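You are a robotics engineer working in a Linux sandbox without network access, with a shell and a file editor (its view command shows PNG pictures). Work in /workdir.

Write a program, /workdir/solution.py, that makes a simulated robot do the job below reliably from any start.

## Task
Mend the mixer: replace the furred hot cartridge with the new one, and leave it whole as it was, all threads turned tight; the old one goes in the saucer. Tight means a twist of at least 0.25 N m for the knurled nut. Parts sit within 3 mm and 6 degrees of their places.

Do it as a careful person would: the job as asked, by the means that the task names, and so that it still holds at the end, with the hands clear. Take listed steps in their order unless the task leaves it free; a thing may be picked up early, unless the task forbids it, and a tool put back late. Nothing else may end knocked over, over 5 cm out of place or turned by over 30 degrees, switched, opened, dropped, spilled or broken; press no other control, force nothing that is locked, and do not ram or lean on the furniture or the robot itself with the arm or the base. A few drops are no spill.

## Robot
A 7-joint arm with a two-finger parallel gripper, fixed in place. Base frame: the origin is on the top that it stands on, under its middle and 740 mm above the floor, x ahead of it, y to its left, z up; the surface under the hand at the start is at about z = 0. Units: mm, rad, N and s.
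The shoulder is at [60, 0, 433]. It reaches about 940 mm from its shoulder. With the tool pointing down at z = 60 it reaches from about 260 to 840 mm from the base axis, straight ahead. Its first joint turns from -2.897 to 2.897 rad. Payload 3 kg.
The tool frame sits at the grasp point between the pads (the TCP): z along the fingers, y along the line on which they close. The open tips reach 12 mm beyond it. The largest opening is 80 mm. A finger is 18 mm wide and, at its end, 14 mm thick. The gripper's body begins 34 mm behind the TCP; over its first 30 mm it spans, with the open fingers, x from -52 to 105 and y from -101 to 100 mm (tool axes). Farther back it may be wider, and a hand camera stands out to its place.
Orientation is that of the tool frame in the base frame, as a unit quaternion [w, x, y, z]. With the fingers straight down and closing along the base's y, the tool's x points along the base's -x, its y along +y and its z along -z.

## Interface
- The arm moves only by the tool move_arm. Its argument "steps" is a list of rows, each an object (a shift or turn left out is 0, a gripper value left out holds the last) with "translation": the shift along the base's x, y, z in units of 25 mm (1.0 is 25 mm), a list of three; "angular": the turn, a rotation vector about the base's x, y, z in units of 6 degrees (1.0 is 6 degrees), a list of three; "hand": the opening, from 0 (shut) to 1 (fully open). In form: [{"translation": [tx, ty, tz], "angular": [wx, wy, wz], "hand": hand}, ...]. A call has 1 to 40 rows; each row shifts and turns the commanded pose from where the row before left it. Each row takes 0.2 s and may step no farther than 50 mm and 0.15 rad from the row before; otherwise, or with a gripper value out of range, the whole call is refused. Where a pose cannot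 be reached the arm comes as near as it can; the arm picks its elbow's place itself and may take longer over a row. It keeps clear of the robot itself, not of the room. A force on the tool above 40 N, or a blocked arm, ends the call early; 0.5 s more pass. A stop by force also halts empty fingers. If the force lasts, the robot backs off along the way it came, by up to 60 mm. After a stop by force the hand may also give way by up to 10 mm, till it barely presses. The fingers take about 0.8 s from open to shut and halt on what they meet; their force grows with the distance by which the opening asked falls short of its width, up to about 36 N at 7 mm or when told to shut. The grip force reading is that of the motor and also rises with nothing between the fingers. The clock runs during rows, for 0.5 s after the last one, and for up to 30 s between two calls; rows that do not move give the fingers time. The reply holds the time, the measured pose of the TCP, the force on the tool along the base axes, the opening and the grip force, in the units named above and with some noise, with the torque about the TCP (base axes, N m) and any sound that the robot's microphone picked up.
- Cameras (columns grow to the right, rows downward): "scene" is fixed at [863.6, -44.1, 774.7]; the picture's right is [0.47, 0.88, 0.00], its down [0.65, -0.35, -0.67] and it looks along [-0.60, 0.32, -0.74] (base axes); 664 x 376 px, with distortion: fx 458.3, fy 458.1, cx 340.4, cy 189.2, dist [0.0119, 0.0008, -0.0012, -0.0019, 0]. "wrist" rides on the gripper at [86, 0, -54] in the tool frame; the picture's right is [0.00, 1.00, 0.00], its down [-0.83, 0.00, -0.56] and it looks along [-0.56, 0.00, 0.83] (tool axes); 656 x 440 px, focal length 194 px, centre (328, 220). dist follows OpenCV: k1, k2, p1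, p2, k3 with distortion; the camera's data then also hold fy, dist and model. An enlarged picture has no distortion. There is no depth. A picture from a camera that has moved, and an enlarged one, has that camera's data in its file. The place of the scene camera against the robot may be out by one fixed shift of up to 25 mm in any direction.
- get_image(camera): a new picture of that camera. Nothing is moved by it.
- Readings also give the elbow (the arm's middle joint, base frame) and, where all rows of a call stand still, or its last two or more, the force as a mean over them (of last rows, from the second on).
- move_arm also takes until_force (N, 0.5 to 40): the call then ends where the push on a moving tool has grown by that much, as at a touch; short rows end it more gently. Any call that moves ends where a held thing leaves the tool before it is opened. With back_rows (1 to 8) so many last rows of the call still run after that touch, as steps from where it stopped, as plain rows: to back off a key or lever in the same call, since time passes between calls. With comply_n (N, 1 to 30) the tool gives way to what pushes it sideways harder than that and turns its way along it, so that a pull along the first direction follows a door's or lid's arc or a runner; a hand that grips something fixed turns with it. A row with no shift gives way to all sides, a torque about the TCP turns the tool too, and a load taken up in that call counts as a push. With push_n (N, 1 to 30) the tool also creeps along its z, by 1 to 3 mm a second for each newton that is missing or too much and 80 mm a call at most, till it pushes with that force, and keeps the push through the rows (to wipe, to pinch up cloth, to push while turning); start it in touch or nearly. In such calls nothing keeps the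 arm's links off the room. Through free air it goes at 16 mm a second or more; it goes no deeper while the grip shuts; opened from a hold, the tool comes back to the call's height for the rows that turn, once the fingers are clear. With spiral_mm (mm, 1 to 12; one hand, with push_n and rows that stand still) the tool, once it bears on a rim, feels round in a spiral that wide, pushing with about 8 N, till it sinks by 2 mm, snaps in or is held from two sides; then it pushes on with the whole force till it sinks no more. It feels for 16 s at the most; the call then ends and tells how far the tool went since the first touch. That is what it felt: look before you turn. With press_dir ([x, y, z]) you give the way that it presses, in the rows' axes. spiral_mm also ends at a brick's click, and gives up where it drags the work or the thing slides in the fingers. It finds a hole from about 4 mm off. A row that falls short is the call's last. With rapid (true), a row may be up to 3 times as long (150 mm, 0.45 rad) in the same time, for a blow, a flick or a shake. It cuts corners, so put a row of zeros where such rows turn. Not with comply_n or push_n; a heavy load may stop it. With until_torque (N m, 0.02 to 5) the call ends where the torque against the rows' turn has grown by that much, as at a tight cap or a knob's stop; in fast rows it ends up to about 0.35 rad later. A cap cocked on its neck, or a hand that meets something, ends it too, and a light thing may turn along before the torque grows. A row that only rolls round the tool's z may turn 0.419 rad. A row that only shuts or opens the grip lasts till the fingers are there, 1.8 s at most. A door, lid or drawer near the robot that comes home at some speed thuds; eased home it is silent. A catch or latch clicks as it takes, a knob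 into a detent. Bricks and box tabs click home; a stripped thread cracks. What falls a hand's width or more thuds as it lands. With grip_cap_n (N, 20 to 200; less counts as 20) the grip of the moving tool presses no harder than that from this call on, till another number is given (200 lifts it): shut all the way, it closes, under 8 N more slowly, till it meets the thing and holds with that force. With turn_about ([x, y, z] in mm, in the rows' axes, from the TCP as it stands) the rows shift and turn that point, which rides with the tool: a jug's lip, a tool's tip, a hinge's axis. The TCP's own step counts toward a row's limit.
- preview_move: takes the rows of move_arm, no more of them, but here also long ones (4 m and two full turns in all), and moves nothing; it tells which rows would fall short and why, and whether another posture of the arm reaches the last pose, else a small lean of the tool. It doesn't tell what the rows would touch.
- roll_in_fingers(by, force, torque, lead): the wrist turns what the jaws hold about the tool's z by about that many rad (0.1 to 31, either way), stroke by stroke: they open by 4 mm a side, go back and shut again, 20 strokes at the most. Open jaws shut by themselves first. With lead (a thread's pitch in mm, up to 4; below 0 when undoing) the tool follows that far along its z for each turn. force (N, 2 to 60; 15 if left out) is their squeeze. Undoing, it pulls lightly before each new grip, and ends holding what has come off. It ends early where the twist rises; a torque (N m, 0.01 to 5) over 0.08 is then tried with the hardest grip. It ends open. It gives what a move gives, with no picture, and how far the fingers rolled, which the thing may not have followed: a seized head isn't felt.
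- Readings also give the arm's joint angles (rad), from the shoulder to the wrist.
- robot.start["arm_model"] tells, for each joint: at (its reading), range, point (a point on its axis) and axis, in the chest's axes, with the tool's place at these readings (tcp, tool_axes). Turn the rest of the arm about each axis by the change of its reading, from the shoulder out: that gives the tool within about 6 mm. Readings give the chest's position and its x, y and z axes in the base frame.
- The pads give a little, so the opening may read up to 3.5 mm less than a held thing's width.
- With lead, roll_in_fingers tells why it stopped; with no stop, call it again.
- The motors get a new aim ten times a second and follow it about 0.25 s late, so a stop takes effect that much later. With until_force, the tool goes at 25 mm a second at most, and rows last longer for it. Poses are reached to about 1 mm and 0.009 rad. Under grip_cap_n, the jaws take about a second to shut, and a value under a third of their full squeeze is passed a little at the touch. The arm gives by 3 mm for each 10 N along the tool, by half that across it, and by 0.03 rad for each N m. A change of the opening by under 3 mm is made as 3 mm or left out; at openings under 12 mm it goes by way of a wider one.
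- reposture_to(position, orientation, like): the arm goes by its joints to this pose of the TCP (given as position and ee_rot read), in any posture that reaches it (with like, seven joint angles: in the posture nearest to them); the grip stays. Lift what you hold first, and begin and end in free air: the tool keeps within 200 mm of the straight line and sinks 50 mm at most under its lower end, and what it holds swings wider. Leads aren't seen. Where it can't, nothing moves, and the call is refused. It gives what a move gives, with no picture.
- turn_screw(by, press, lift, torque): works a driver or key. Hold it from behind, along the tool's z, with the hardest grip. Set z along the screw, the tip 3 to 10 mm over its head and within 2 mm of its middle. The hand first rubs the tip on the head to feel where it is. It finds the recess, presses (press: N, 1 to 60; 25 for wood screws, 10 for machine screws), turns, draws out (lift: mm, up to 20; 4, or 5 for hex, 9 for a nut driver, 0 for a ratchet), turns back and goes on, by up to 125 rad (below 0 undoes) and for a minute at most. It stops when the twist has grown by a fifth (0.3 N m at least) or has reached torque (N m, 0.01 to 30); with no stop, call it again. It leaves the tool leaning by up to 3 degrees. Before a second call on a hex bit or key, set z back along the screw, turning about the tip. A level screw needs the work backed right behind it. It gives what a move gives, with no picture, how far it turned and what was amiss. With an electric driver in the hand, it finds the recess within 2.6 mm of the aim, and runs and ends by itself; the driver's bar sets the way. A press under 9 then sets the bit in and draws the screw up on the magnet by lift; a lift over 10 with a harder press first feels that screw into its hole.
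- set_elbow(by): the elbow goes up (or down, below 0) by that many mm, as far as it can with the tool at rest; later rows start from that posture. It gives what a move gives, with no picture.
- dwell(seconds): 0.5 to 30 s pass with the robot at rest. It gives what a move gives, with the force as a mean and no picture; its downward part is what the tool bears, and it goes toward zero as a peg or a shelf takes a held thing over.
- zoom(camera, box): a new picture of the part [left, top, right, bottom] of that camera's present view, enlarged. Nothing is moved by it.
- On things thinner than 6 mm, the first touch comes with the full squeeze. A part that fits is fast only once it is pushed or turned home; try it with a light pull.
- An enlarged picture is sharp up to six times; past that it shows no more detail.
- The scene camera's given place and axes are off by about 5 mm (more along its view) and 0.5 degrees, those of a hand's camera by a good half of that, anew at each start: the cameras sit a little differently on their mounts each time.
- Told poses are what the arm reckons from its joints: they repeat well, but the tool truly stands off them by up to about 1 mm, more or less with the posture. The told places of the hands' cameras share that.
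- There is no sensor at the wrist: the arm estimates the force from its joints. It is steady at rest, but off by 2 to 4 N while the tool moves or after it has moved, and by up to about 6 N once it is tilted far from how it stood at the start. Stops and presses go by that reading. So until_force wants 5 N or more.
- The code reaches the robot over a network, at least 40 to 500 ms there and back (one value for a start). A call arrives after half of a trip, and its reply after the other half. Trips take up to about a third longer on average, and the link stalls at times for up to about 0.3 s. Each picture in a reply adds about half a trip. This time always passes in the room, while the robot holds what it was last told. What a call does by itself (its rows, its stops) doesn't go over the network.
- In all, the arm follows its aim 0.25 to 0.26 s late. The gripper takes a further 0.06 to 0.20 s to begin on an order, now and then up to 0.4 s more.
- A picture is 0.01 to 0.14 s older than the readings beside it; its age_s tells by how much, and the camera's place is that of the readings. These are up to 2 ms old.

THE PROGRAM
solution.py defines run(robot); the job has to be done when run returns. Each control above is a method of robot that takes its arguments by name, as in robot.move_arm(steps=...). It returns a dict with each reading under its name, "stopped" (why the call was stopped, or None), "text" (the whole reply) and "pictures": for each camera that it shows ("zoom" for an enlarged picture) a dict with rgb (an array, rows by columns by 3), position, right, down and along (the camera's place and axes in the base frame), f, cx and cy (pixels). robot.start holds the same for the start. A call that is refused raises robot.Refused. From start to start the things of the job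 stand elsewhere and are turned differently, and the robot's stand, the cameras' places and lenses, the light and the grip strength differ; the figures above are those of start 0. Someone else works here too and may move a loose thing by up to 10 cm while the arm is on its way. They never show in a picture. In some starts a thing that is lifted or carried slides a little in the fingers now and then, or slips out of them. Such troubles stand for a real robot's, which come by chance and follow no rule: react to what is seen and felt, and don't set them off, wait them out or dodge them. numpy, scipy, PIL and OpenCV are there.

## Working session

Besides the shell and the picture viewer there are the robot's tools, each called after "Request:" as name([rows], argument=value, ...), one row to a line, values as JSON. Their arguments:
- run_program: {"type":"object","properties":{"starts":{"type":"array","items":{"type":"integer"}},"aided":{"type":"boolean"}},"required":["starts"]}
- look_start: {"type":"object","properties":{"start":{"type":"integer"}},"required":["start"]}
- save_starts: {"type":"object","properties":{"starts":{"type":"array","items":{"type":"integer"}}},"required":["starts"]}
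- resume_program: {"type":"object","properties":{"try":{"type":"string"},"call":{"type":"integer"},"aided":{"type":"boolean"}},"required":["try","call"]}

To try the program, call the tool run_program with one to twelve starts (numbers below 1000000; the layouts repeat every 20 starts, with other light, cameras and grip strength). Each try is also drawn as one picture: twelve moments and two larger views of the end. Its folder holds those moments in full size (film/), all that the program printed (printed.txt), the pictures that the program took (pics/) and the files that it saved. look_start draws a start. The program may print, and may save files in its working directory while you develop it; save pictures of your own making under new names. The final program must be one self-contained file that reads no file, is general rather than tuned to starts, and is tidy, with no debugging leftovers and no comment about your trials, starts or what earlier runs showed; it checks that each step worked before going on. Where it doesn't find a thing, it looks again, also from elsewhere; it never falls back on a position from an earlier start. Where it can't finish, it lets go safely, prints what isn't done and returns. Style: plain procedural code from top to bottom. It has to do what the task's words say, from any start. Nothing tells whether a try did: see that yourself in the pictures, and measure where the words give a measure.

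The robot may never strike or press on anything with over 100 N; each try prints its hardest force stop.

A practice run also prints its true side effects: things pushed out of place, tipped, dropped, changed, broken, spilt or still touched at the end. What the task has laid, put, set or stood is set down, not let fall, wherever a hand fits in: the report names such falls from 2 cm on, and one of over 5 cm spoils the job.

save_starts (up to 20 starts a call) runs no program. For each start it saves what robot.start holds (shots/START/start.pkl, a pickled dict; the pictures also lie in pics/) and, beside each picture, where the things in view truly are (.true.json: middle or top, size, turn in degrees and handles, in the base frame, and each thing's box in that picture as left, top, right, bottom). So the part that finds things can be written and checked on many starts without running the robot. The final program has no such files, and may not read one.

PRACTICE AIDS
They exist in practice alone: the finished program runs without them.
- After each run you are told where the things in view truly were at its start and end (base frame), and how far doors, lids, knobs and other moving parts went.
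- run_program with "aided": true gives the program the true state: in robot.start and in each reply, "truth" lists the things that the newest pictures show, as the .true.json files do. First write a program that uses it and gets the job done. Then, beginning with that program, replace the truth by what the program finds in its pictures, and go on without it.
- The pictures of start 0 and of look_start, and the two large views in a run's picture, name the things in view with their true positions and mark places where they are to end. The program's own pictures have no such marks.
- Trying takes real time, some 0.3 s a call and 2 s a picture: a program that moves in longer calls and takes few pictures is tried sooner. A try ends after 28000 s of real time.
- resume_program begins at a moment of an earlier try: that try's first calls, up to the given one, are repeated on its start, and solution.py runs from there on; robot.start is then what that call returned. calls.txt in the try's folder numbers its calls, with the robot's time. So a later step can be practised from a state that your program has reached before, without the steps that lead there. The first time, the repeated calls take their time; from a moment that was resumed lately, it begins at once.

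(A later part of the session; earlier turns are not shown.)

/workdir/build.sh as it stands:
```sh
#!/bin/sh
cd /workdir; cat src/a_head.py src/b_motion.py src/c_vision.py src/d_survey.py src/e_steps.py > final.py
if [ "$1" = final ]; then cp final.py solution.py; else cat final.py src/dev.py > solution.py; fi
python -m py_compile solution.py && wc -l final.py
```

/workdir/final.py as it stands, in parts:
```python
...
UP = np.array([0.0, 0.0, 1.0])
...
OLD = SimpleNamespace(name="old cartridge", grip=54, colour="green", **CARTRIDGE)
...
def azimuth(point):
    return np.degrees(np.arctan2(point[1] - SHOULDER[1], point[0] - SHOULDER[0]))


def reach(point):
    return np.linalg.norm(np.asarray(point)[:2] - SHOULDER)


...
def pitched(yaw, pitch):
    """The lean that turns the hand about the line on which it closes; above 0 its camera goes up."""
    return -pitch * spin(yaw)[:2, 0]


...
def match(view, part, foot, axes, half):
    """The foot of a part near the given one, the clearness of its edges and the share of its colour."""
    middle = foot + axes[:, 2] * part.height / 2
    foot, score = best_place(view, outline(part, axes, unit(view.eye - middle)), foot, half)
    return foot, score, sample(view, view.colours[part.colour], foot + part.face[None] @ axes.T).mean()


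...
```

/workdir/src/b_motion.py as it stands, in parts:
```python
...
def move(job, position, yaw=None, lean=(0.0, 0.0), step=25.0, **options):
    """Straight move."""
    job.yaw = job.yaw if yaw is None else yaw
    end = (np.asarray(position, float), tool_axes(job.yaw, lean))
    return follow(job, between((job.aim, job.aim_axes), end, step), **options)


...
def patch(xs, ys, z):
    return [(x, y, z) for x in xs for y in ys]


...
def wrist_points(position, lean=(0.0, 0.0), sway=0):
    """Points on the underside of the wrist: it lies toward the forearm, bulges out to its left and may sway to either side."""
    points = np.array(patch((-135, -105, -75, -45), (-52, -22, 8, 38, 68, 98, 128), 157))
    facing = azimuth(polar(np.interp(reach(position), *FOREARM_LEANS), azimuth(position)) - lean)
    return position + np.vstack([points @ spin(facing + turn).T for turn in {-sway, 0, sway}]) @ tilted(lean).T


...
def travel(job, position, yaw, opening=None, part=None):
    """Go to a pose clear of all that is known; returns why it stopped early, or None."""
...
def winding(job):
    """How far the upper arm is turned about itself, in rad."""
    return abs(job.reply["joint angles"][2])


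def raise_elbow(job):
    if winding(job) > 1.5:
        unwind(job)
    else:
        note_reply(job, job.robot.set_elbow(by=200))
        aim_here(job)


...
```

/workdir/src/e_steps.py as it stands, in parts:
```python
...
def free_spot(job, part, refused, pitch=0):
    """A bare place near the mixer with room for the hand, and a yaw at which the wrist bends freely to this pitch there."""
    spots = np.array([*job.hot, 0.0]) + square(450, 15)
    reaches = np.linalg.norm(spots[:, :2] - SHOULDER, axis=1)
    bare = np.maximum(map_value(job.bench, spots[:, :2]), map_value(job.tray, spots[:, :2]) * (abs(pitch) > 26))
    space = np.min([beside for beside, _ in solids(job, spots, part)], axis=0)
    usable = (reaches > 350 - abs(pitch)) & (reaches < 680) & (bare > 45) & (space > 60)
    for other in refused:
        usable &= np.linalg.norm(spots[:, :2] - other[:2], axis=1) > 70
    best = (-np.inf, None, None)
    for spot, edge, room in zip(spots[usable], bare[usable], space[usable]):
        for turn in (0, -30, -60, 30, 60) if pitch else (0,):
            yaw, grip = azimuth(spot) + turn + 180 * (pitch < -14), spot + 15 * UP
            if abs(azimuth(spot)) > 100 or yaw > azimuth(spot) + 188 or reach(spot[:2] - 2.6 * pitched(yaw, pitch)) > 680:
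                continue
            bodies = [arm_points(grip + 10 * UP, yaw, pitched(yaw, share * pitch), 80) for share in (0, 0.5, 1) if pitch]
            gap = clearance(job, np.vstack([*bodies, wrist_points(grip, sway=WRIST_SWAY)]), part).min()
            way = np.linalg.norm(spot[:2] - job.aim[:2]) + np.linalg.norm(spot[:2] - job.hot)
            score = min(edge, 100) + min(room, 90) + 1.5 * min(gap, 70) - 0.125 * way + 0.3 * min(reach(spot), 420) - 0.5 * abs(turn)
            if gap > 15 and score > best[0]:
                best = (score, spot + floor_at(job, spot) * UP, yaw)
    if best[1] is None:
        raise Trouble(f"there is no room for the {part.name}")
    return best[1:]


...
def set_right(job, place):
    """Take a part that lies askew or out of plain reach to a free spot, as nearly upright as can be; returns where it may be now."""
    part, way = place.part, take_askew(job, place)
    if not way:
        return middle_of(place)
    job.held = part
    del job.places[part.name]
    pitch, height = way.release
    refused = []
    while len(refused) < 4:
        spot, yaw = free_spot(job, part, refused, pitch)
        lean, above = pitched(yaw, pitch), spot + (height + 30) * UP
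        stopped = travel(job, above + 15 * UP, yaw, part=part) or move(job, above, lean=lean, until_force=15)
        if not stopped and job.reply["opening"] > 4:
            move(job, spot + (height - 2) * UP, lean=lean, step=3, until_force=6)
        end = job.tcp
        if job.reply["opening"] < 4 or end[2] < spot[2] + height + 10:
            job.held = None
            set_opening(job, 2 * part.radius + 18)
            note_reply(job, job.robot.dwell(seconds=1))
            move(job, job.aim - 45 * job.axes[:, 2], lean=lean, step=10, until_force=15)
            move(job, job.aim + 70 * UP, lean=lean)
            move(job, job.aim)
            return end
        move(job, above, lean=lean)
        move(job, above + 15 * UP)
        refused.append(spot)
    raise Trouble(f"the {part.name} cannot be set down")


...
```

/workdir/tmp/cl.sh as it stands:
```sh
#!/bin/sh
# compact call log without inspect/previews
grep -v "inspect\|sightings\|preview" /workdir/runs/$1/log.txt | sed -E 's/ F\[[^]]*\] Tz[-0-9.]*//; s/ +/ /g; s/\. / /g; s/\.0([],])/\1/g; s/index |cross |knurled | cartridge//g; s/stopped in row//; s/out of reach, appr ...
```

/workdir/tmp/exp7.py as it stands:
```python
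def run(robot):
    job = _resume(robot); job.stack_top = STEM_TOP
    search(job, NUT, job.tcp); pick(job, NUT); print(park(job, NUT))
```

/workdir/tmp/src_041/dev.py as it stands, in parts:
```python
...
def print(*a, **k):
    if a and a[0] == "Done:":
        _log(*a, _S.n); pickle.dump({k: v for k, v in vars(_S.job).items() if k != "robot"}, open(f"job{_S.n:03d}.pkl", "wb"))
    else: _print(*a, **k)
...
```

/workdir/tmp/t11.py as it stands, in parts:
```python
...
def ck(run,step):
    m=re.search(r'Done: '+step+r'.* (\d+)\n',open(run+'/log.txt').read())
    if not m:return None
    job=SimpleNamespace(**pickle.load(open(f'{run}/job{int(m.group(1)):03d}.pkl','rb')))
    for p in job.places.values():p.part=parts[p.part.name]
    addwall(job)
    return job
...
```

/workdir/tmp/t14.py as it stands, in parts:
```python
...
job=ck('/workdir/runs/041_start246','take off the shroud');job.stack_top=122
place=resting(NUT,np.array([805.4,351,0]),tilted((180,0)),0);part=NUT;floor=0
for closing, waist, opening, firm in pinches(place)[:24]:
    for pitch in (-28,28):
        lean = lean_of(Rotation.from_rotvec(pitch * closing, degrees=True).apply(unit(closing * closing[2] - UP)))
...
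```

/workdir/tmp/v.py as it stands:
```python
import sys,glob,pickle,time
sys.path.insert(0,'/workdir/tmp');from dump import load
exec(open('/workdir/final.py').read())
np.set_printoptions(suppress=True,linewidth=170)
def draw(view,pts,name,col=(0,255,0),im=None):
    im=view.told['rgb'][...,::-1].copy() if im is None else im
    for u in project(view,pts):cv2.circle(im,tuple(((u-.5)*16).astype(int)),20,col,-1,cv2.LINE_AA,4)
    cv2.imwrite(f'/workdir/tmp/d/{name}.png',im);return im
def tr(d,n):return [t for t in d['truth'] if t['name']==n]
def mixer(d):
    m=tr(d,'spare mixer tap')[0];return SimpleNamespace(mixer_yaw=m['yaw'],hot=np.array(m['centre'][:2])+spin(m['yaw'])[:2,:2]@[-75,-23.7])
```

Request:
resume_program(try="runs/041_start246", call=230, aided=true)

```text
start 246: the program crashed; ended at 642 s after 93 calls; force stops 0; side effects: mixer hot nut is still touched; picture: runs/045_start246/film.png
truly, at the start (base frame, mm): spare mixer tap middle [549.0, 132.0, 124.0], turned 9.0 degrees; new cartridge middle [252.0, 258.0, 34.0], turned 2.0 degrees; chrome shroud middle [478.0, 97.0, 79.0], turned 9.0 degrees; cross head middle [478.0, 97.0, 112.0], turned 9.0 degrees; chrome shroud middle [627.0, 120.0, 79.0], turned 9.0 degrees; cross head middle [627.0, 120.0, 112.0], turned 9.0 degrees; hot index button middle [478.0, 97.0, 129.0], turned 9.0 degrees; cold index button middle [627.0, 120.0, 129.0], turned 9.0 degrees; mixer scrap top [779.0, 232.0, 5.0], turned -9.0 degrees
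truly, at the end (base frame, mm): spare mixer tap middle [549.0, 132.0, 124.0], turned 9.0 degrees; new cartridge middle [252.0, 258.0, 34.0], turned 2.0 degrees; chrome shroud middle [373.0, 323.0, 21.0], turned 46.0 degrees; cross head middle [463.0, -69.0, 12.0], turned -39.0 degrees; chrome shroud middle [626.0, 120.0, 79.0], turned 8.0 degrees; cross head middle [626.0, 120.0, 112.0], turned 8.0 degrees; knurled nut middle [117.0, 352.0, 68.0], turned 100.0 degrees; hot index button middle [433.0, 248.0, 7.0], turned 25.0 degrees; cold index button middle [626.0, 120.0, 129.0], turned 9.0 degrees; furred hot cartridge middle [479.0, 98.0, 92.0], turned 9.0 degrees; mixer scrap top [779.0, 232.0, 5.0], turned -9.0 degrees; blue parts tray middle [201.0, 276.0, 5.0], turned 2.0 degrees
SEARCH knurled nut [805.3 351.1  24. ] yaw 0 up -1.0 true [806.0, 351.0, 12.0] yaw -103.0 tilt 180
SEARCH knurled nut [805.4 351.4  24. ] yaw 0 up -1.0 true [806.0, 351.0, 12.0] yaw -103.0 tilt 180
RIGHTED knurled nut
SEARCH knurled nut [605.9 -40.9  24. ] yaw -0 up -1.0 true [607.0, -41.0, 12.0] yaw -165.0 tilt 180
Traceback (most recent call last):
  File "solution.py", line 1507, in run
    search(job, NUT, job.tcp); pick(job, NUT); print(park(job, NUT))
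                               ~~~~^^^^^^^^^^
  File "solution.py", line 1194, in pick
    search(job, part, set_right(job, place) if attempt else middle_of(place))
                      ~~~~~~~~~^^^^^^^^^^^^
  File "solution.py", line 1444, in wrapped
    r = f(*a, **k); after(r, *a, **k); return r
  File "solution.py", line 1183, in set_right
    raise Trouble(f"the {part.name} cannot be set down")
<run_path>.Trouble: the knurled nut cannot be set down
```

```bash
cd /workdir && tmp/cl.sh 045_start246 175 | sed -n '7,$p'; grep -c preview runs/045_start246/log.txt
```

```text
482 grips nut [805.4 351.4 24 ] yaw 0 up -1.0 true [806, 351, 12] yaw -103.0 tilt 180 3 [(210, [24, 14], [766, 329, 97], [-34, 28]), (15, [27, 7], [728, 331, 163], [0, 18]), (
 #32 496 take_askew move p[764.4, 329.2, 128.4] o63.0 q[0.2, 1.2, 0.4, 1, -0.5, 1, -2.9] 
 #33 497 take_askew move p[764.7, 330, 96.9] o63.0 q[0.2, 1.3, 0.4, 0.9, -0.5, 1, -3.1] 
 #35 499 take_askew move p[766.8, 329.7, 96.2] o63.0 q[0.2, 1.1, 0.3, 1.4, -0.7, 0.2, -2.8] 
 #36 503 take_askew move p[803.4, 350.2, 18.2] o63.0 q[0.2, 1.5, 0.4, 0.9, -0.6, 0.3, -3] 
 #37 504 take_askew move p[803.4, 350, 17.9] o39.6 q[0.2, 1.5, 0.4, 0.9, -0.6, 0.3, -3] 
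 #38 509 take_askew move p[766.5, 329.7, 96.5] o39.6 q[0.2, 1.1, 0.3, 1.4, -0.7, 0.2, -2.8] 
 #39 510 take_askew move p[766, 330, 96.5] o39.6 q[0.2, 1.3, 0.4, 0.9, -0.5, 1, -3.1] 
 #40 511 raise_elbow set_ p[766.6, 329.4, 96.8] o39.6 q[0.3, 1.3, 0.3, 0.9, -0.3, 1, -3.1] ['OOR: row 1']
511 spot nut [628 -52 0.] 150
 #42 520 set_right move p[627.7, -52.5, 72.7] o39.6 q[-0.1, 0.7, 0, 2.1, -0.1, 0.4, -2.6] 
 #43 521 set_right move p[628.3, -52.4, 58.7] o39.6 q[-0.3, 1, 0.2, 1.5, 0.1, 1.2, -2.8] 
 #44 524 set_right move p[627.7, -52.2, 27.5] o39.6 q[-0.3, 1.1, 0.2, 1.5, 0.1, 1.1, -2.8] [' 11: the force on the tool changed by as much as was ask']
 #45 526 set_right move p[627.7, -52.1, 27.4] o59.6 q[-0.3, 1.1, 0.2, 1.5, 0.1, 1.1, -2.8] 
 #46 527 set_right dwel p[627.7, -52.2, 27.4] o59.6 q[-0.3, 1.1, 0.2, 1.5, 0.1, 1.1, -2.8] 
 #47 530 set_right move p[647.8, -66.7, 65.2] o59.6 q[-0.3, 1, 0.2, 1.4, 0.1, 1.2, -2.8] 
 #48 531 set_right move p[647.8, -66.9, 134.3] o59.6 q[-0.3, 0.9, 0.2, 1.5, 0.1, 1.3, -2.7] 
 #49 532 set_right move p[648.4, -66.6, 135] o59.6 q[-0.2, 0.6, 0.1, 2, -0.1, 0.5, -2.6] 
532 RIGHTED nut [628 -52 28.]
539 suspects nut [[606, -41, 12]]
560 pose 0.79 mid [605.9 -40.9 12 ] axis [-0 0 -1.] nut [605.9 -40.9 24 ] yaw -0 up -1.0 true [607, -41, 12] yaw -165.0 tilt 180
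560 SEARCH nut [605.9 -40.9 24 ] yaw -0 up -1.0 true [607, -41, 12] yaw -165.0 tilt 180
560 grips nut [605.9 -40.9 24 ] yaw -0 up -1.0 true [607, -41, 12] yaw -165.0 tilt 180 114 [(150, [-24, 14], [633, -56, 70], [58, 24]), (165, [-27, 7], [731, -74, 256], [58, 2
 #66 581 take_askew move p[632.6, -56.4, 70.7] o63.0 q[-0.4, 0.8, 0.2, 2, -0.4, 0.4, -2.4] 
 #68 583 take_askew move p[632.2, -56.3, 70.6] o63.0 q[-0.5, 1, 0.4, 1.6, -0.2, 1.1, -2.7] 
 #69 586 take_askew move p[607.8, -41.9, 17] o63.0 q[-0.5, 1, 0.4, 1.7, -0.2, 1, -2.6] 
 #70 587 take_askew move p[607.9, -41.9, 17.2] o39.4 q[-0.5, 1, 0.4, 1.7, -0.2, 1, -2.6] 
 #71 590 take_askew move p[632.1, -56.2, 69.8] o39.4 q[-0.5, 1, 0.4, 1.6, -0.2, 1.1, -2.7] 
 #72 591 take_askew move p[632.8, -56.3, 70.5] o39.4 q[-0.4, 0.8, 0.3, 2, -0.5, 0.4, -2.4] 
 #73 592 raise_elbow set_ p[632.1, -56.4, 69.7] o39.4 q[-0.2, 0.8, 0.1, 2, -0.2, 0.4, -2.6] ['OOR: row 1']
592 spot nut [358 -7 0.] 0
 #75 603 set_right move p[358.5, -6.8, 69.5] o39.4 q[-0.3, 0.6, 0.4, 2.8, 1, -0.3, -0.8] 
 #76 606 set_right move p[346.5, -14.5, 58.3] o39.4 q[0.5, 0.8, -0.4, 2.2, 0.4, 1.2, -0.3] [' 8: the arm was blocked; the commanded pose is now the m']
 #77 608 set_right move p[342.8, -16.8, 59.4] o39.4 q[0.5, 0.8, -0.4, 2.2, 0.3, 1.2, -0.3] [' 1: the arm was blocked (forearm on something outside); ']
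 #78 611 set_right move p[358.1, -7.2, 70.3] o39.4 q[-0.4, 0.6, 0.6, 2.7, 1.2, -0.4, -1.1] 
611 spot nut [193 353 4.] 0
 #80 618 set_right move p[192.4, 353.6, 73.9] o39.4 q[0.8, 0.8, 0.6, 2.3, 2, -0.5, -2] 
 #81 620 set_right move p[192.5, 351.9, 70] o39.4 q[1.1, 0.8, 0.2, 2, 2.8, -0.6, -2.8] ['OOR: row 2 (row 2: joint 5,']
 #82 620 set_right move p[192.6, 352.1, 70.2] o39.4 q[1.1, 0.8, 0.2, 2, 2.8, -0.6, -2.8] ['OOR: row 1 (row 1: joint 5,']
 #83 622 set_right move p[192.4, 352.6, 73.5] o39.4 q[1.1, 0.7, 0.2, 2.1, 2.8, -0.3, -2.8] 
622 spot nut [ 28 428 0.] 60
 #85 629 set_right move p[27.1, 427.4, 68.8] o39.4 q[1.2, 0.9, 0.6, 2, 2.1, -0.6, -3.3] 
 #86 630 set_right move p[27.3, 425.3, 64.7] o39.4 q[1.7, 0.9, 0.1, 1.9, 2.7, -0.6, -3.6] ['OOR: row 2 (row 2: joint 6,']
 #87 631 set_right move p[28.4, 424.6, 64.7] o39.4 q[1.7, 0.9, 0.1, 1.9, 2.7, -0.6, -3.6] ['OOR: row 1 (row 1: joint 6,']
 #88 632 set_right move p[27.2, 427.1, 69.5] o39.4 q[1.4, 0.8, 0.3, 2, 2.6, -0.5, -3.7] 
632 spot nut [118 353 4.] -30
 #90 639 set_right move p[117.1, 352.3, 73.5] o39.4 q[1.3, 0.7, 0.3, 2.2, 2.5, -0.3, -2] 
 #91 640 set_right move p[116.9, 351.5, 69.4] o39.4 q[1.1, 0.9, 0.4, 2, 2.8, -0.6, -2.4] ['OOR: row 3 (row 3: joint 5,']
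 #92 641 set_right move p[116.6, 350.9, 68.9] o39.4 q[1, 0.9, 0.4, 2, 2.8, -0.6, -2.4] ['OOR: row 1 (row 1: joint 5,']
 #93 642 set_right move p[117.8, 352.6, 73.4] o39.4 q[1.3, 0.7, 0.2, 2.2, 2.8, -0.3, -2.2] 
0
```

```bash
cd /workdir && python - <<'E'
import re,glob,collections
for run in sorted(glob.glob('runs/03[56]_*')+glob.glob('runs/041_*'),key=lambda r:(int(r[-3:])%20,r)):
    mx=collections.defaultdict(float)
    for l in open(run+'/log.txt'):
        m=re.match(r'\s+#\d+ \d+ (\w+) .* q\[([^]]*)\]',l)
        if m:
            q=[float(x) for x in m.group(2).split(',')]
            mx[m.group(1)]=max(mx[m.group(1)],abs(q[4]))
    big={k[:8]:v for k,v in mx.items() if v>1.45 and k not in('unwind','survey')}
    if big:print(run[5:],big)
E
cat tmp/t9.py; grep -h "^[0-9]* spot new" runs/03[56]*/log.txt runs/041*/log.txt
```

```text
035_start202 {'pick': 2.0}
041_start247 {'take_off': 1.6}
035_start209 {'park': 1.5, 'lower_on': 1.6}
041_start249 {'take_off': 1.6, 'pick': 2.1, 'put_on': 1.5}
041_start251 {'lower_on': 1.8, 'pick': 2.2}
036_start215 {'pick': 1.9}
036_start219 {'pick': 2.0}
exec(open('/workdir/tmp/v.py').read())
import re
for run in sorted(glob.glob('/workdir/runs/028_start*')+glob.glob('/workdir/runs/029_start*')):
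    try: z=np.load(run+'/maps.npz');z['tray']
    except Exception as e: print(run,e);continue
    d=load(sorted(glob.glob(run+'/d*_held_depth.pkl'))[0]) if glob.glob(run+'/d*_held_depth.pkl') else None
    if d is None: continue
    L=open(run+'/log.txt').read()
    job=SimpleNamespace(hot=d['hot'],mixer_yaw=d['yaw'],room=z['room'],bench=z['bench'],tray=z['tray'],places={},stack_top=122)
    num=lambda s:np.array(s.split(),float)
    job.places['saucer']=placed(SAUCER,num(re.search(r"survey.*?saucer \[([^\]]*)\]",L)[1]),np.eye(3))
    job.places[NEW.name]=placed(NEW,num(re.search(r"survey.*?new cartridge \[([^\]]*)\]",L)[1]),np.eye(3))
    for p in (BUTTON,HEAD,SHROUD,NUT): job.places[p.name]=placed(p,free_spot(job,p,[])[0],np.eye(3))
    out=[]
    for pitch in (-35,40,62):
        try: s,y=free_spot(job,NUT,[],pitch);out.append((pitch,s.round().tolist(),round(y-azimuth(s)),round(np.linalg.norm(s[:2]-job.hot))))
        except Trouble: out.append((pitch,None))
    print(run[-7:],job.hot.round(),out)
364 spot new cartridge [309. 592.   0.] 0
356 spot new cartridge [394. 492.   0.] 0
359 spot new cartridge [309. 591.   0.] 0
382 spot new cartridge [377. 491.   0.] 0
```

```bash
cd /workdir && python - <<'E'
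p='src/b_motion.py'; s=open(p).read()
s=s.replace('''    """Points on the underside of the wrist: it lies toward the forearm, bulges out to its left and may sway to either side."""
    points = np.array(patch((-135, -105, -75, -45), (-52, -22, 8, 38, 68, 98, 128), 157))
''','''    """Points on the wrist: it lies toward the forearm, bulges out to its left and may sway to either side."""
    points = np.vstack([patch((-135, -105, -75, -45), range(-52, 129, 30), z) for z in ((157, 200, 245) if np.any(lean) else (157,))])
''')
s=s.replace('''    """How far the upper arm is turned about itself, in rad."""
    return abs(job.reply["joint angles"][2])
''','''    """How far the upper arm or the forearm is turned about itself beyond the usual, in rad."""
    return max(abs(job.reply["joint angles"][2]), abs(job.reply["joint angles"][4]) - 1)
''')
open(p,'w').write(s)
p='src/e_steps.py'; s=open(p).read()
s=s.replace("- 0.125 * way + 0.3 * min(reach(spot), 420) - 0.5 * abs(turn)","- 0.125 * way - 0.5 * abs(turn)\n            score += (0.3 + 0.01 * abs(pitch)) * min(reach(spot), 420)")
s=s.replace('''        lean, above = pitched(yaw, pitch), spot + (height + 30) * UP
        stopped = travel(job, above + 15 * UP, yaw, part=part) or move(job, above, lean=lean, until_force=15)
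        if not stopped and job.reply["opening"] > 4:
            move(job, spot + (height - 2) * UP, lean=lean, step=3, until_force=6)
''','''        lean, above = pitched(yaw, pitch), spot + max(height + 40, np.interp(reach(spot), (300, 450), (200, 50))) * UP
        stopped = (travel(job, above, yaw, part=part) or move(job, above, lean=lean, until_force=15)
                   or move(job, spot + (height + 25) * UP, lean=lean, until_force=15))
        if not stopped and job.reply["opening"] > 4:
            move(job, spot + (height - 2) * UP, lean=lean, step=3, until_force=6)
''')
s=s.replace('''        move(job, above, lean=lean)
        move(job, above + 15 * UP)
        refused.append(spot)''','''        move(job, above, lean=lean)
        move(job, above)
        raise_elbow(job)
        refused.append(spot)''')
open(p,'w').write(s)
E
./build.sh; cat > tmp/t9.py <<'E'
exec(open('/workdir/tmp/t11.py').read().split("if __name__")[0])
from multiprocessing import Pool
def one(run):
    job=ck(run,'unscrew')
    if not job:return
    job.aim=np.array([*job.hot,150.]);out=[]
    for pitch in (-40,40,62):
        try: s,y=free_spot(job,OLD,[],pitch);out.append((pitch,round(reach(s)),round(azimuth(s)),round(y-azimuth(s)),round(np.linalg.norm(s[:2]-job.hot))))
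        except Trouble: out.append((pitch,None))
    return run[-3:],out
with Pool(2) as P:
    for r in P.map(one,sorted(glob.glob('/workdir/runs/03[56]_start2[01]*'),key=lambda r:r[-3:])):
        if r:print(*r)
E
time python tmp/t9.py
```

```text
1406 final.py
200 [(-40, 454, 10, 180, 297), (40, 454, 10, 0, 297), (62, 454, 10, 0, 297)]
201 [(-40, 466, 37, 120, 229), (40, 494, 44, 0, 190), (62, 466, 37, -60, 229)]
202 [(-40, 611, 3, 120, 300), (40, 610, 2, -60, 309), (62, 461, 100, 60, 510)]
203 [(-40, 613, 14, 120, 267), (40, 455, 96, 60, 455), (62, 427, 99, 60, 462)]
204 [(-40, 339, 65, 150, 208), (40, 500, 47, 30, 323), (62, 574, 46, 60, 368)]
205 [(-40, 549, 15, 180, 276), (40, 549, 15, 0, 276), (62, 510, 100, 60, 451)]
206 [(-40, 458, 88, 120, 542), (40, 474, 94, 60, 586), (62, 444, 94, 60, 567)]
207 [(-40, 568, 37, 180, 350), (40, 615, 56, 60, 329), (62, None)]
208 [(-40, 497, -5, 180, 259), (40, 497, -5, 0, 259), (62, 497, -5, 0, 259)]
209 [(-40, 540, 2, 150, 309), (40, 540, 2, 0, 309), (62, 525, 2, 30, 296)]
210 [(-40, 491, 39, 180, 248), (40, 532, 42, 0, 247), (62, 501, 40, 0, 242)]
211 [(-40, 564, -38, 180, 272), (40, 425, 54, 60, 451), (62, 421, 58, 60, 477)]
212 [(-40, 600, 12, 120, 242), (40, 568, 11, 30, 225), (62, 456, 99, 60, 497)]
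213 [(-40, None), (40, 619, 45, 60, 287), (62, 292, 51, -60, 242)]
214 [(-40, 496, -1, 180, 268), (40, 496, -1, 0, 268), (62, 466, -15, -60, 353)]
215 [(-40, 383, 99, 180, 301), (40, 383, 99, 0, 301), (62, 381, 96, 0, 287)]
216 [(-40, 477, 79, 120, 469), (40, 477, 79, -60, 469), (62, 409, 90, 60, 510)]
217 [(-40, 567, 12, 180, 265), (40, 567, 12, 0, 265), (62, 486, 99, 60, 471)]
218 [(-40, 524, 7, 180, 345), (40, 514, 11, 0, 316), (62, 507, 6, 0, 342)]
219 [(-40, 540, 5, 180, 296), (40, 540, 5, 0, 296), (62, 524, 3, 30, 291)]
real	1m48.793s
user	3m1.529s
sys	0m4.728s
```

```bash
cd /workdir && sh tmp/mkexp.sh runs/041_start246/job087.pkl tmp/exp7.py
```

```text
460975 solution.py
```

Request:
resume_program(try="runs/041_start246", call=230, aided=true)

```text
start 246: the program crashed; ended at 539 s after 55 calls; force stops 0; side effects: none; picture: runs/046_start246/film.png
truly, at the start (base frame, mm): spare mixer tap middle [549.0, 132.0, 124.0], turned 9.0 degrees; new cartridge middle [252.0, 258.0, 34.0], turned 2.0 degrees; chrome shroud middle [478.0, 97.0, 79.0], turned 9.0 degrees; cross head middle [478.0, 97.0, 112.0], turned 9.0 degrees; chrome shroud middle [627.0, 120.0, 79.0], turned 9.0 degrees; cross head middle [627.0, 120.0, 112.0], turned 9.0 degrees; hot index button middle [478.0, 97.0, 129.0], turned 9.0 degrees; cold index button middle [627.0, 120.0, 129.0], turned 9.0 degrees; mixer scrap top [779.0, 232.0, 5.0], turned -9.0 degrees
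truly, at the end (base frame, mm): spare mixer tap middle [549.0, 132.0, 124.0], turned 9.0 degrees; new cartridge middle [252.0, 258.0, 34.0], turned 2.0 degrees; chrome shroud middle [373.0, 323.0, 21.0], turned 46.0 degrees; cross head middle [463.0, -69.0, 12.0], turned -39.0 degrees; chrome shroud middle [626.0, 119.0, 79.0], turned 9.0 degrees; cross head middle [626.0, 119.0, 112.0], turned 9.0 degrees; knurled nut middle [796.0, 346.0, 12.0], turned -105.0 degrees; hot index button middle [433.0, 248.0, 7.0], turned 25.0 degrees; cold index button middle [626.0, 120.0, 129.0], turned 9.0 degrees; furred hot cartridge middle [478.0, 97.0, 92.0], turned 9.0 degrees; mixer scrap top [779.0, 232.0, 5.0], turned -9.0 degrees; saucer middle [779.0, 232.0, 12.0], turned -9.0 degrees; mixer tap leaflet middle [584.0, 536.0, 133.0], turned 5.0 degrees; washing basket middle [1068.0, 360.0, 38.0], turned -90.0 degrees; yellow t-shirt middle [1076.0, 348.0, 36.0], its own corners (two of the hem, then the upper outer ends) [[1020.0, 312.0, 6.0], [1060.0, 326.0, 6.0], [1155.0, 298.0, 9.0], [1039.0, 440.0, 5.0]], the middle of its top edge [1155.0, 393.0, 13.0], 25% lying open
SEARCH knurled nut [805.2 351.3  24. ] yaw 0 up -1.0 true [806.0, 351.0, 12.0] yaw -103.0 tilt 180
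SEARCH knurled nut [805.6 351.2  24. ] yaw -0 up -1.0 true [806.0, 351.0, 12.0] yaw -103.0 tilt 180
RIGHTED knurled nut
SEARCH knurled nut [794.7 346.1  24. ] yaw 0 up -1.0 true [796.0, 346.0, 12.0] yaw -105.0 tilt 180
Traceback (most recent call last):
  File "solution.py", line 1510, in run
    search(job, NUT, job.tcp); pick(job, NUT); print(park(job, NUT))
                               ~~~~^^^^^^^^^^
  File "solution.py", line 1197, in pick
    search(job, part, set_right(job, place) if attempt else middle_of(place))
                      ~~~~~~~~~^^^^^^^^^^^^
  File "solution.py", line 1447, in wrapped
    r = f(*a, **k); after(r, *a, **k); return r
  File "solution.py", line 1159, in set_right
    part, way = place.part, take_askew(job, place)
                            ~~~~~~~~~~^^^^^^^^^^^^
  File "solution.py", line 1154, in take_askew
    raise Trouble(f"the {place.part.name} is out of the hand's reach")
<run_path>.Trouble: the knurled nut is out of the hand's reach
```

```bash
cd /workdir && tmp/cl.sh 046_start246 150 | grep -v "#.*take_askew\|suspects\|pose" | sed -n '3,$p'; grep -c preview runs/046_start246/log.txt
```

```text
481 grips nut [805.6 351.2 24 ] yaw -0 up -1.0 true [806, 351, 12] yaw -103.0 tilt 180 3 [(210, [24, 14], [754, 322, 123], [-34, 28]), (15, [27, 7], [
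 #40 511 raise_elbow set_ p[754.2, 321.2, 123.4] o0.0 q[0.2, 1.2, 0.4, 1.1, -0.4, 1, -3.1] ['OOR: row 1']
511 RIGHTED nut [806 351 12.]
539 SEARCH nut [794.7 346.1 24 ] yaw 0 up -1.0 true [796, 346, 12] yaw -105.0 tilt 180
539 grips nut [794.7 346.1 24 ] yaw 0 up -1.0 true [796, 346, 12] yaw -105.0 tilt 180 0 []
0
```

```bash
cd /workdir && grep "take_askew" runs/046_start246/log.txt | cut -c1-200; sed -i 's/805.4,351,0/794.7,346.1,0/; s/for pitch in (-28,28)/for pitch in (-28,-14,14,28)/' tmp/t14.py; python tmp/t14.py
```

```text
    #32 495 take_askew move p[752.5, 321.7, 127.7] o63.0 F[-0.1, 1.2, 0.0] Tz0.02 q[0.2, 1.2, 0.4, 1.1, -0.5, 1.0, -2.9] 
    #33 496 take_askew move p[752.7, 321.6, 123.1] o63.0 F[-1.2, 2.8, -1.0] Tz0.14 q[0.2, 1.2, 0.4, 1.1, -0.5, 1.0, -3.0] 
    #35 497 take_askew move p[754.1, 322.2, 122.5] o63.0 F[-0.7, 4.2, -1.8] Tz-0.14 q[0.1, 1.0, 0.3, 1.5, -0.7, 0.2, -2.8] 
    #36 503 take_askew move p[803.1, 349.6, 17.2] o63.0 F[-0.8, 2.1, 0.1] Tz-0.15 q[0.2, 1.5, 0.4, 0.9, -0.6, 0.3, -3.0] 
    #37 504 take_askew move p[803.1, 349.5, 17.2] o39.6 F[-1.1, 2.1, 0.4] Tz-0.16 q[0.2, 1.5, 0.4, 0.9, -0.6, 0.3, -3.0] 
    #38 506 take_askew move p[788.4, 341.0, 48.6] o8.4 F[0.5, 1.4, -1.3] Tz-0.05 q[0.2, 1.3, 0.3, 1.1, -0.7, 0.2, -2.9] ['stopped in row 4: the held thing left the tool; the commanded pose is ']
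    #39 510 take_askew move p[753.9, 321.4, 123.4] o0.0 F[-1.6, 2.4, -1.6] Tz0.1 q[0.2, 1.2, 0.4, 1.1, -0.5, 1.0, -3.0] 
-15 [27. -7.] [792. 347.  18.] [ -7.   0.  -5. -10. -10. -10.   2.  15.] [False False False False False False  True  True] [False False  True  True  True  True  True  True] 2.7
0 [28. -0.] [792. 346.  18.] [-8. 10. 10. 10.  8.  4.  2. 40.] [False  True  True  True  True False  True  True] [False False  True  True  True  True  True  True] 2.7
15 [27.  7.] [792. 345.  18.] [-4. 18. 12. 14. 14. 34. 34. 50.] [False  True  True  True  True  True  True  True] [False False  True  True  True  True  True  True] 2.7
30 [24. 14.] [792. 345.  18.] [-1. 19.  3.  4.  4. 39. 41. 37.] [False False  True  True  True  True  True  True] [False False  True  True  True  True  True  True] 2.7
45 [20. 20.] [793. 344.  18.] [-4. 18.  9.  7.  6. 49. 58. 41.] [False False  True  True  True  True  True  True] [False False  True  True  True  True  True  True] 2.7
60 [14. 24.] [793. 344.  18.] [-9. 18. 29. 27. 26. 66. 84. 67.] [ True False  True  True  True  True  True  True] [False False  True  True  True  True  True  True] 2.7
165 [27. -7.] [792. 347.  18.] [ -7.   0.  -5. -10. -10. -10.   2.  21.] [False False False False False False  True  True] [False False  True  True  True  True  True  True] 2.7
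180 [28. -0.] [792. 346.  18.] [-8. 10. 10. 10.  8.  4.  2. 40.] [False  True  True  True  True False  True  True] [False False  True  True  True  True  True  True] 2.7
195 [27.  7.] [792. 345.  18.] [-4. 18. 12. 14. 14. 34. 34. 50.] [False  True  True  True  True  True  True  True] [False False  True  True  True  True  True  True] 2.7
210 [24. 14.] [792. 345.  18.] [ 3. 19.  3.  4.  4. 39. 71. 66.] [False False  True  True  True  True  True  True] [False False  True  True  True  True  True  True] 2.7
225 [20. 20.] [793. 344.  18.] [ 1. 18.  9.  7.  6. 49. 81. 78.] [False False  True  True  True  True  True  True] [False False  True  True  True  True  True  True] 2.7
240 [14. 24.] [793. 344.  18.] [ 9. 18. 29. 27. 26. 66. 84. 67.] [ True False  True  True  True  True  True  True] [False False  True  True  True  True  True  True] 2.7
```

```bash
cd /workdir && grep -E " 53[12]\.[0-9] s" runs/045_start246/calls.txt | cut -c1-80
```

```text
279 532.3 s move_arm
280 532.9 s preview_move
```

Request:
resume_program(try="runs/045_start246", call=279, aided=true)

```text
start 246: the program ran to its end; ended at 768 s after 112 calls; force stops 0; side effects: none; picture: runs/047_start246/film.png
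truly, at the start (base frame, mm): spare mixer tap middle [549.0, 132.0, 124.0], turned 9.0 degrees; new cartridge middle [252.0, 258.0, 34.0], turned 2.0 degrees; chrome shroud middle [478.0, 97.0, 79.0], turned 9.0 degrees; cross head middle [478.0, 97.0, 112.0], turned 9.0 degrees; chrome shroud middle [627.0, 120.0, 79.0], turned 9.0 degrees; cross head middle [627.0, 120.0, 112.0], turned 9.0 degrees; hot index button middle [478.0, 97.0, 129.0], turned 9.0 degrees; cold index button middle [627.0, 120.0, 129.0], turned 9.0 degrees; mixer scrap top [779.0, 232.0, 5.0], turned -9.0 degrees
truly, at the end (base frame, mm): spare mixer tap middle [549.0, 132.0, 124.0], turned 9.0 degrees; new cartridge middle [252.0, 258.0, 34.0], turned 2.0 degrees; chrome shroud middle [373.0, 323.0, 21.0], turned 46.0 degrees; cross head middle [463.0, -69.0, 12.0], turned -39.0 degrees; chrome shroud middle [626.0, 119.0, 79.0], turned 9.0 degrees; cross head middle [626.0, 119.0, 112.0], turned 9.0 degrees; knurled nut middle [88.0, 503.0, 12.0], turned 25.0 degrees; hot index button middle [433.0, 248.0, 7.0], turned 25.0 degrees; cold index button middle [626.0, 120.0, 129.0], turned 9.0 degrees; furred hot cartridge middle [478.0, 97.0, 92.0], turned 9.0 degrees; mixer scrap top [779.0, 232.0, 5.0], turned -9.0 degrees; blue parts tray middle [201.0, 276.0, 5.0], turned 2.0 degrees
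SEARCH knurled nut [608.8 -39.2  24. ] yaw -0 up -1.0 true [609.0, -39.0, 12.0] yaw -170.0 tilt 180
SEARCH knurled nut [608.7 -39.1  24. ] yaw -0 up -1.0 true [609.0, -39.0, 12.0] yaw -170.0 tilt 180
RIGHTED knurled nut
SEARCH knurled nut [ 19.2 430.1  20.5] yaw 154 up -0.0 true [31.0, 425.0, 21.0] yaw -116.0 tilt 90
RIGHTED knurled nut
SEARCH knurled nut [ 21.9 430.    0. ] yaw -0 up 1.0 true [23.0, 430.0, 12.0] yaw -61.0 tilt 0
True
```

```bash
cd /workdir && tmp/cl.sh 047_start246 150 | grep -v "#.*take_askew\|suspects\|pose" | sed -n '3,$p'; grep -c preview runs/047_start246/log.txt
```

```text
592 grips nut [608.7 -39.1 24 ] yaw -0 up -1.0 true [609, -39, 12] yaw -170.0 tilt 180 102 [(150, [-24, 14], [636, -55, 70], [58, 24]), (180, [-28, 0]
 #39 623 raise_elbow set_ p[635, -54.8, 70.3] o40.0 q[-0.3, 0.8, 0.2, 2, -0.3, 0.4, -2.5] ['OOR: row 1']
623 spot nut [ 28 428 0.] 60
 #41 636 set_right move p[57.2, 427.8, 71] o39.6 q[1.4, 0.6, 0.1, 2.5, -0.6, 0.1, -0.7] 
 #42 637 set_right move p[27.6, 428, 71.2] o39.6 q[1.4, 0.6, 0.1, 2.5, -0.6, 0.1, -0.6] 
 #43 639 set_right move p[27.6, 427.7, 71.8] o39.6 q[2, 0.8, -0.1, 2, -0.6, 1.2, -0.3] 
 #44 640 set_right move p[27.4, 428, 49.4] o39.6 q[2, 0.9, -0.1, 2, -0.6, 1.2, -0.3] 
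 #45 643 set_right move p[28.3, 428, 23.6] o39.6 q[2, 0.9, -0.1, 1.9, -0.6, 1.2, -0.3] [' 10: the force on the tool changed by as much as was ask']
 #46 644 set_right move p[28.3, 428, 23.5] o59.6 q[2, 0.9, -0.1, 1.9, -0.6, 1.2, -0.3] 
 #47 646 set_right dwel p[28.3, 428, 23.5] o59.6 q[2, 0.9, -0.1, 1.9, -0.6, 1.2, -0.3] 
 #48 648 set_right move p[-7, 444.3, 47.4] o59.6 q[2, 0.9, -0.1, 1.8, -0.6, 1.3, -0.3] 
 #49 650 set_right move p[-6.9, 444.8, 117.8] o59.6 q[2, 0.7, -0, 1.9, -0.6, 1.4, -0.3] 
 #50 652 set_right move p[-7.3, 444.4, 117.8] o59.6 q[1.4, 0.4, 0.2, 2.5, -0.4, 0.2, -0.7] 
652 RIGHTED nut [ 28 428 24.]
677 SEARCH nut [ 19.2 430.1 20.5] yaw 154 up -0.0 true [31, 425, 21] yaw -116.0 tilt 90
677 grips nut [ 19.2 430.1 20.5] yaw 154 up -0.0 true [31, 425, 21] yaw -116.0 tilt 90 105 [(154, [-13, 6], [44, 418, 81], [54, 20]), (154, [-13, 6], 
 #74 702 raise_elbow set_ p[43, 418.5, 80.2] o39.6 q[1.4, 0.5, 0.1, 2.5, -0.6, 0.1, -0.7] ['OOR: row 1']
702 spot nut [ 28 428 0.] 60
 #76 707 set_right move p[28.2, 428, 71.8] o39.6 q[1.5, 0.6, 0.1, 2.5, -0.5, 0.1, -0.6] 
 #77 709 set_right move p[27.7, 427.8, 72] o39.6 q[2, 0.8, -0.1, 2.1, -0.6, 1.1, -0.3] 
 #78 710 set_right move p[28.1, 427.6, 45.5] o39.6 q[2, 0.8, -0.1, 2, -0.6, 1.1, -0.3] 
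 #79 713 set_right move p[28.5, 427.7, 19.3] o39.6 q[2, 0.9, -0.1, 2, -0.6, 1.1, -0.3] 
 #80 714 set_right move p[28.2, 427.7, 18.4] o58.8 q[2, 0.9, -0.1, 2, -0.6, 1.1, -0.3] 
 #81 716 set_right dwel p[28.2, 427.7, 18.4] o58.8 q[2, 0.9, -0.1, 2, -0.6, 1.1, -0.3] 
 #82 718 set_right move p[-4.7, 443.5, 45.1] o58.8 q[2, 0.9, -0.1, 1.9, -0.6, 1.2, -0.3] 
 #83 719 set_right move p[-4.2, 442.8, 114.9] o58.8 q[2, 0.7, -0, 2, -0.6, 1.3, -0.3] 
 #84 721 set_right move p[-4.9, 443.3, 114.8] o58.8 q[1.5, 0.5, 0.2, 2.5, -0.4, 0.2, -0.7] 
721 RIGHTED nut [ 28 428 19.]
746 SEARCH nut [ 21.9 430 0 ] yaw -0 up 1.0 true [23, 430, 12] yaw -61.0 tilt 0
 #101 753 pick move p[21.9, 429.7, 59.7] o62.8 q[1.9, 0.6, -0.1, 2.5, 0.6, 0.1, 1.2] 
753 match nut [ 22.1 429.7 0 ] yaw 95 up 1.0 true [23, 430, 12] yaw -61.0 tilt 0 (0.71, 1.0)
 #104 755 pick move p[21.8, 429.7, 59.8] o62.8 q[1.9, 0.6, -0.1, 2.5, 0.6, 0.1, 1.2] 
 #105 757 pick move p[21.4, 429.2, 21.8] o62.8 q[1.8, 0.7, -0, 2.4, 0.6, 0, 1.1] 
 #106 758 pick move p[21.5, 429.1, 21.8] o40.2 q[1.8, 0.7, -0, 2.4, 0.6, 0, 1.1] 
758 spot nut [ 88 503 0.] 0
 #108 763 park move p[88.2, 502.6, 46.9] o40.2 q[1.5, 0.7, 0, 2.3, -0.1, 0.2, 0.1] 
763 depth nut 0.5 true [-0.4 -0.7 0.4] tilt 1
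 #110 766 lower_onto move p[87.9, 502.4, 22.1] o40.2 q[1.5, 0.8, 0, 2.2, -0.1, 0.1, 0.1] [' 11: the force on the tool changed by as much as was ask']
 #111 767 lower_onto move p[88, 502.4, 22] o59.2 q[1.5, 0.8, 0, 2.2, -0.1, 0.1, 0.1] 
 #112 768 park move p[87.6, 502.5, 60.8] o59.2 q[1.5, 0.7, 0, 2.3, -0.1, 0.2, 0.1] 
0
```

```bash
cd /workdir && ./build.sh
```

```text
1406 final.py
```

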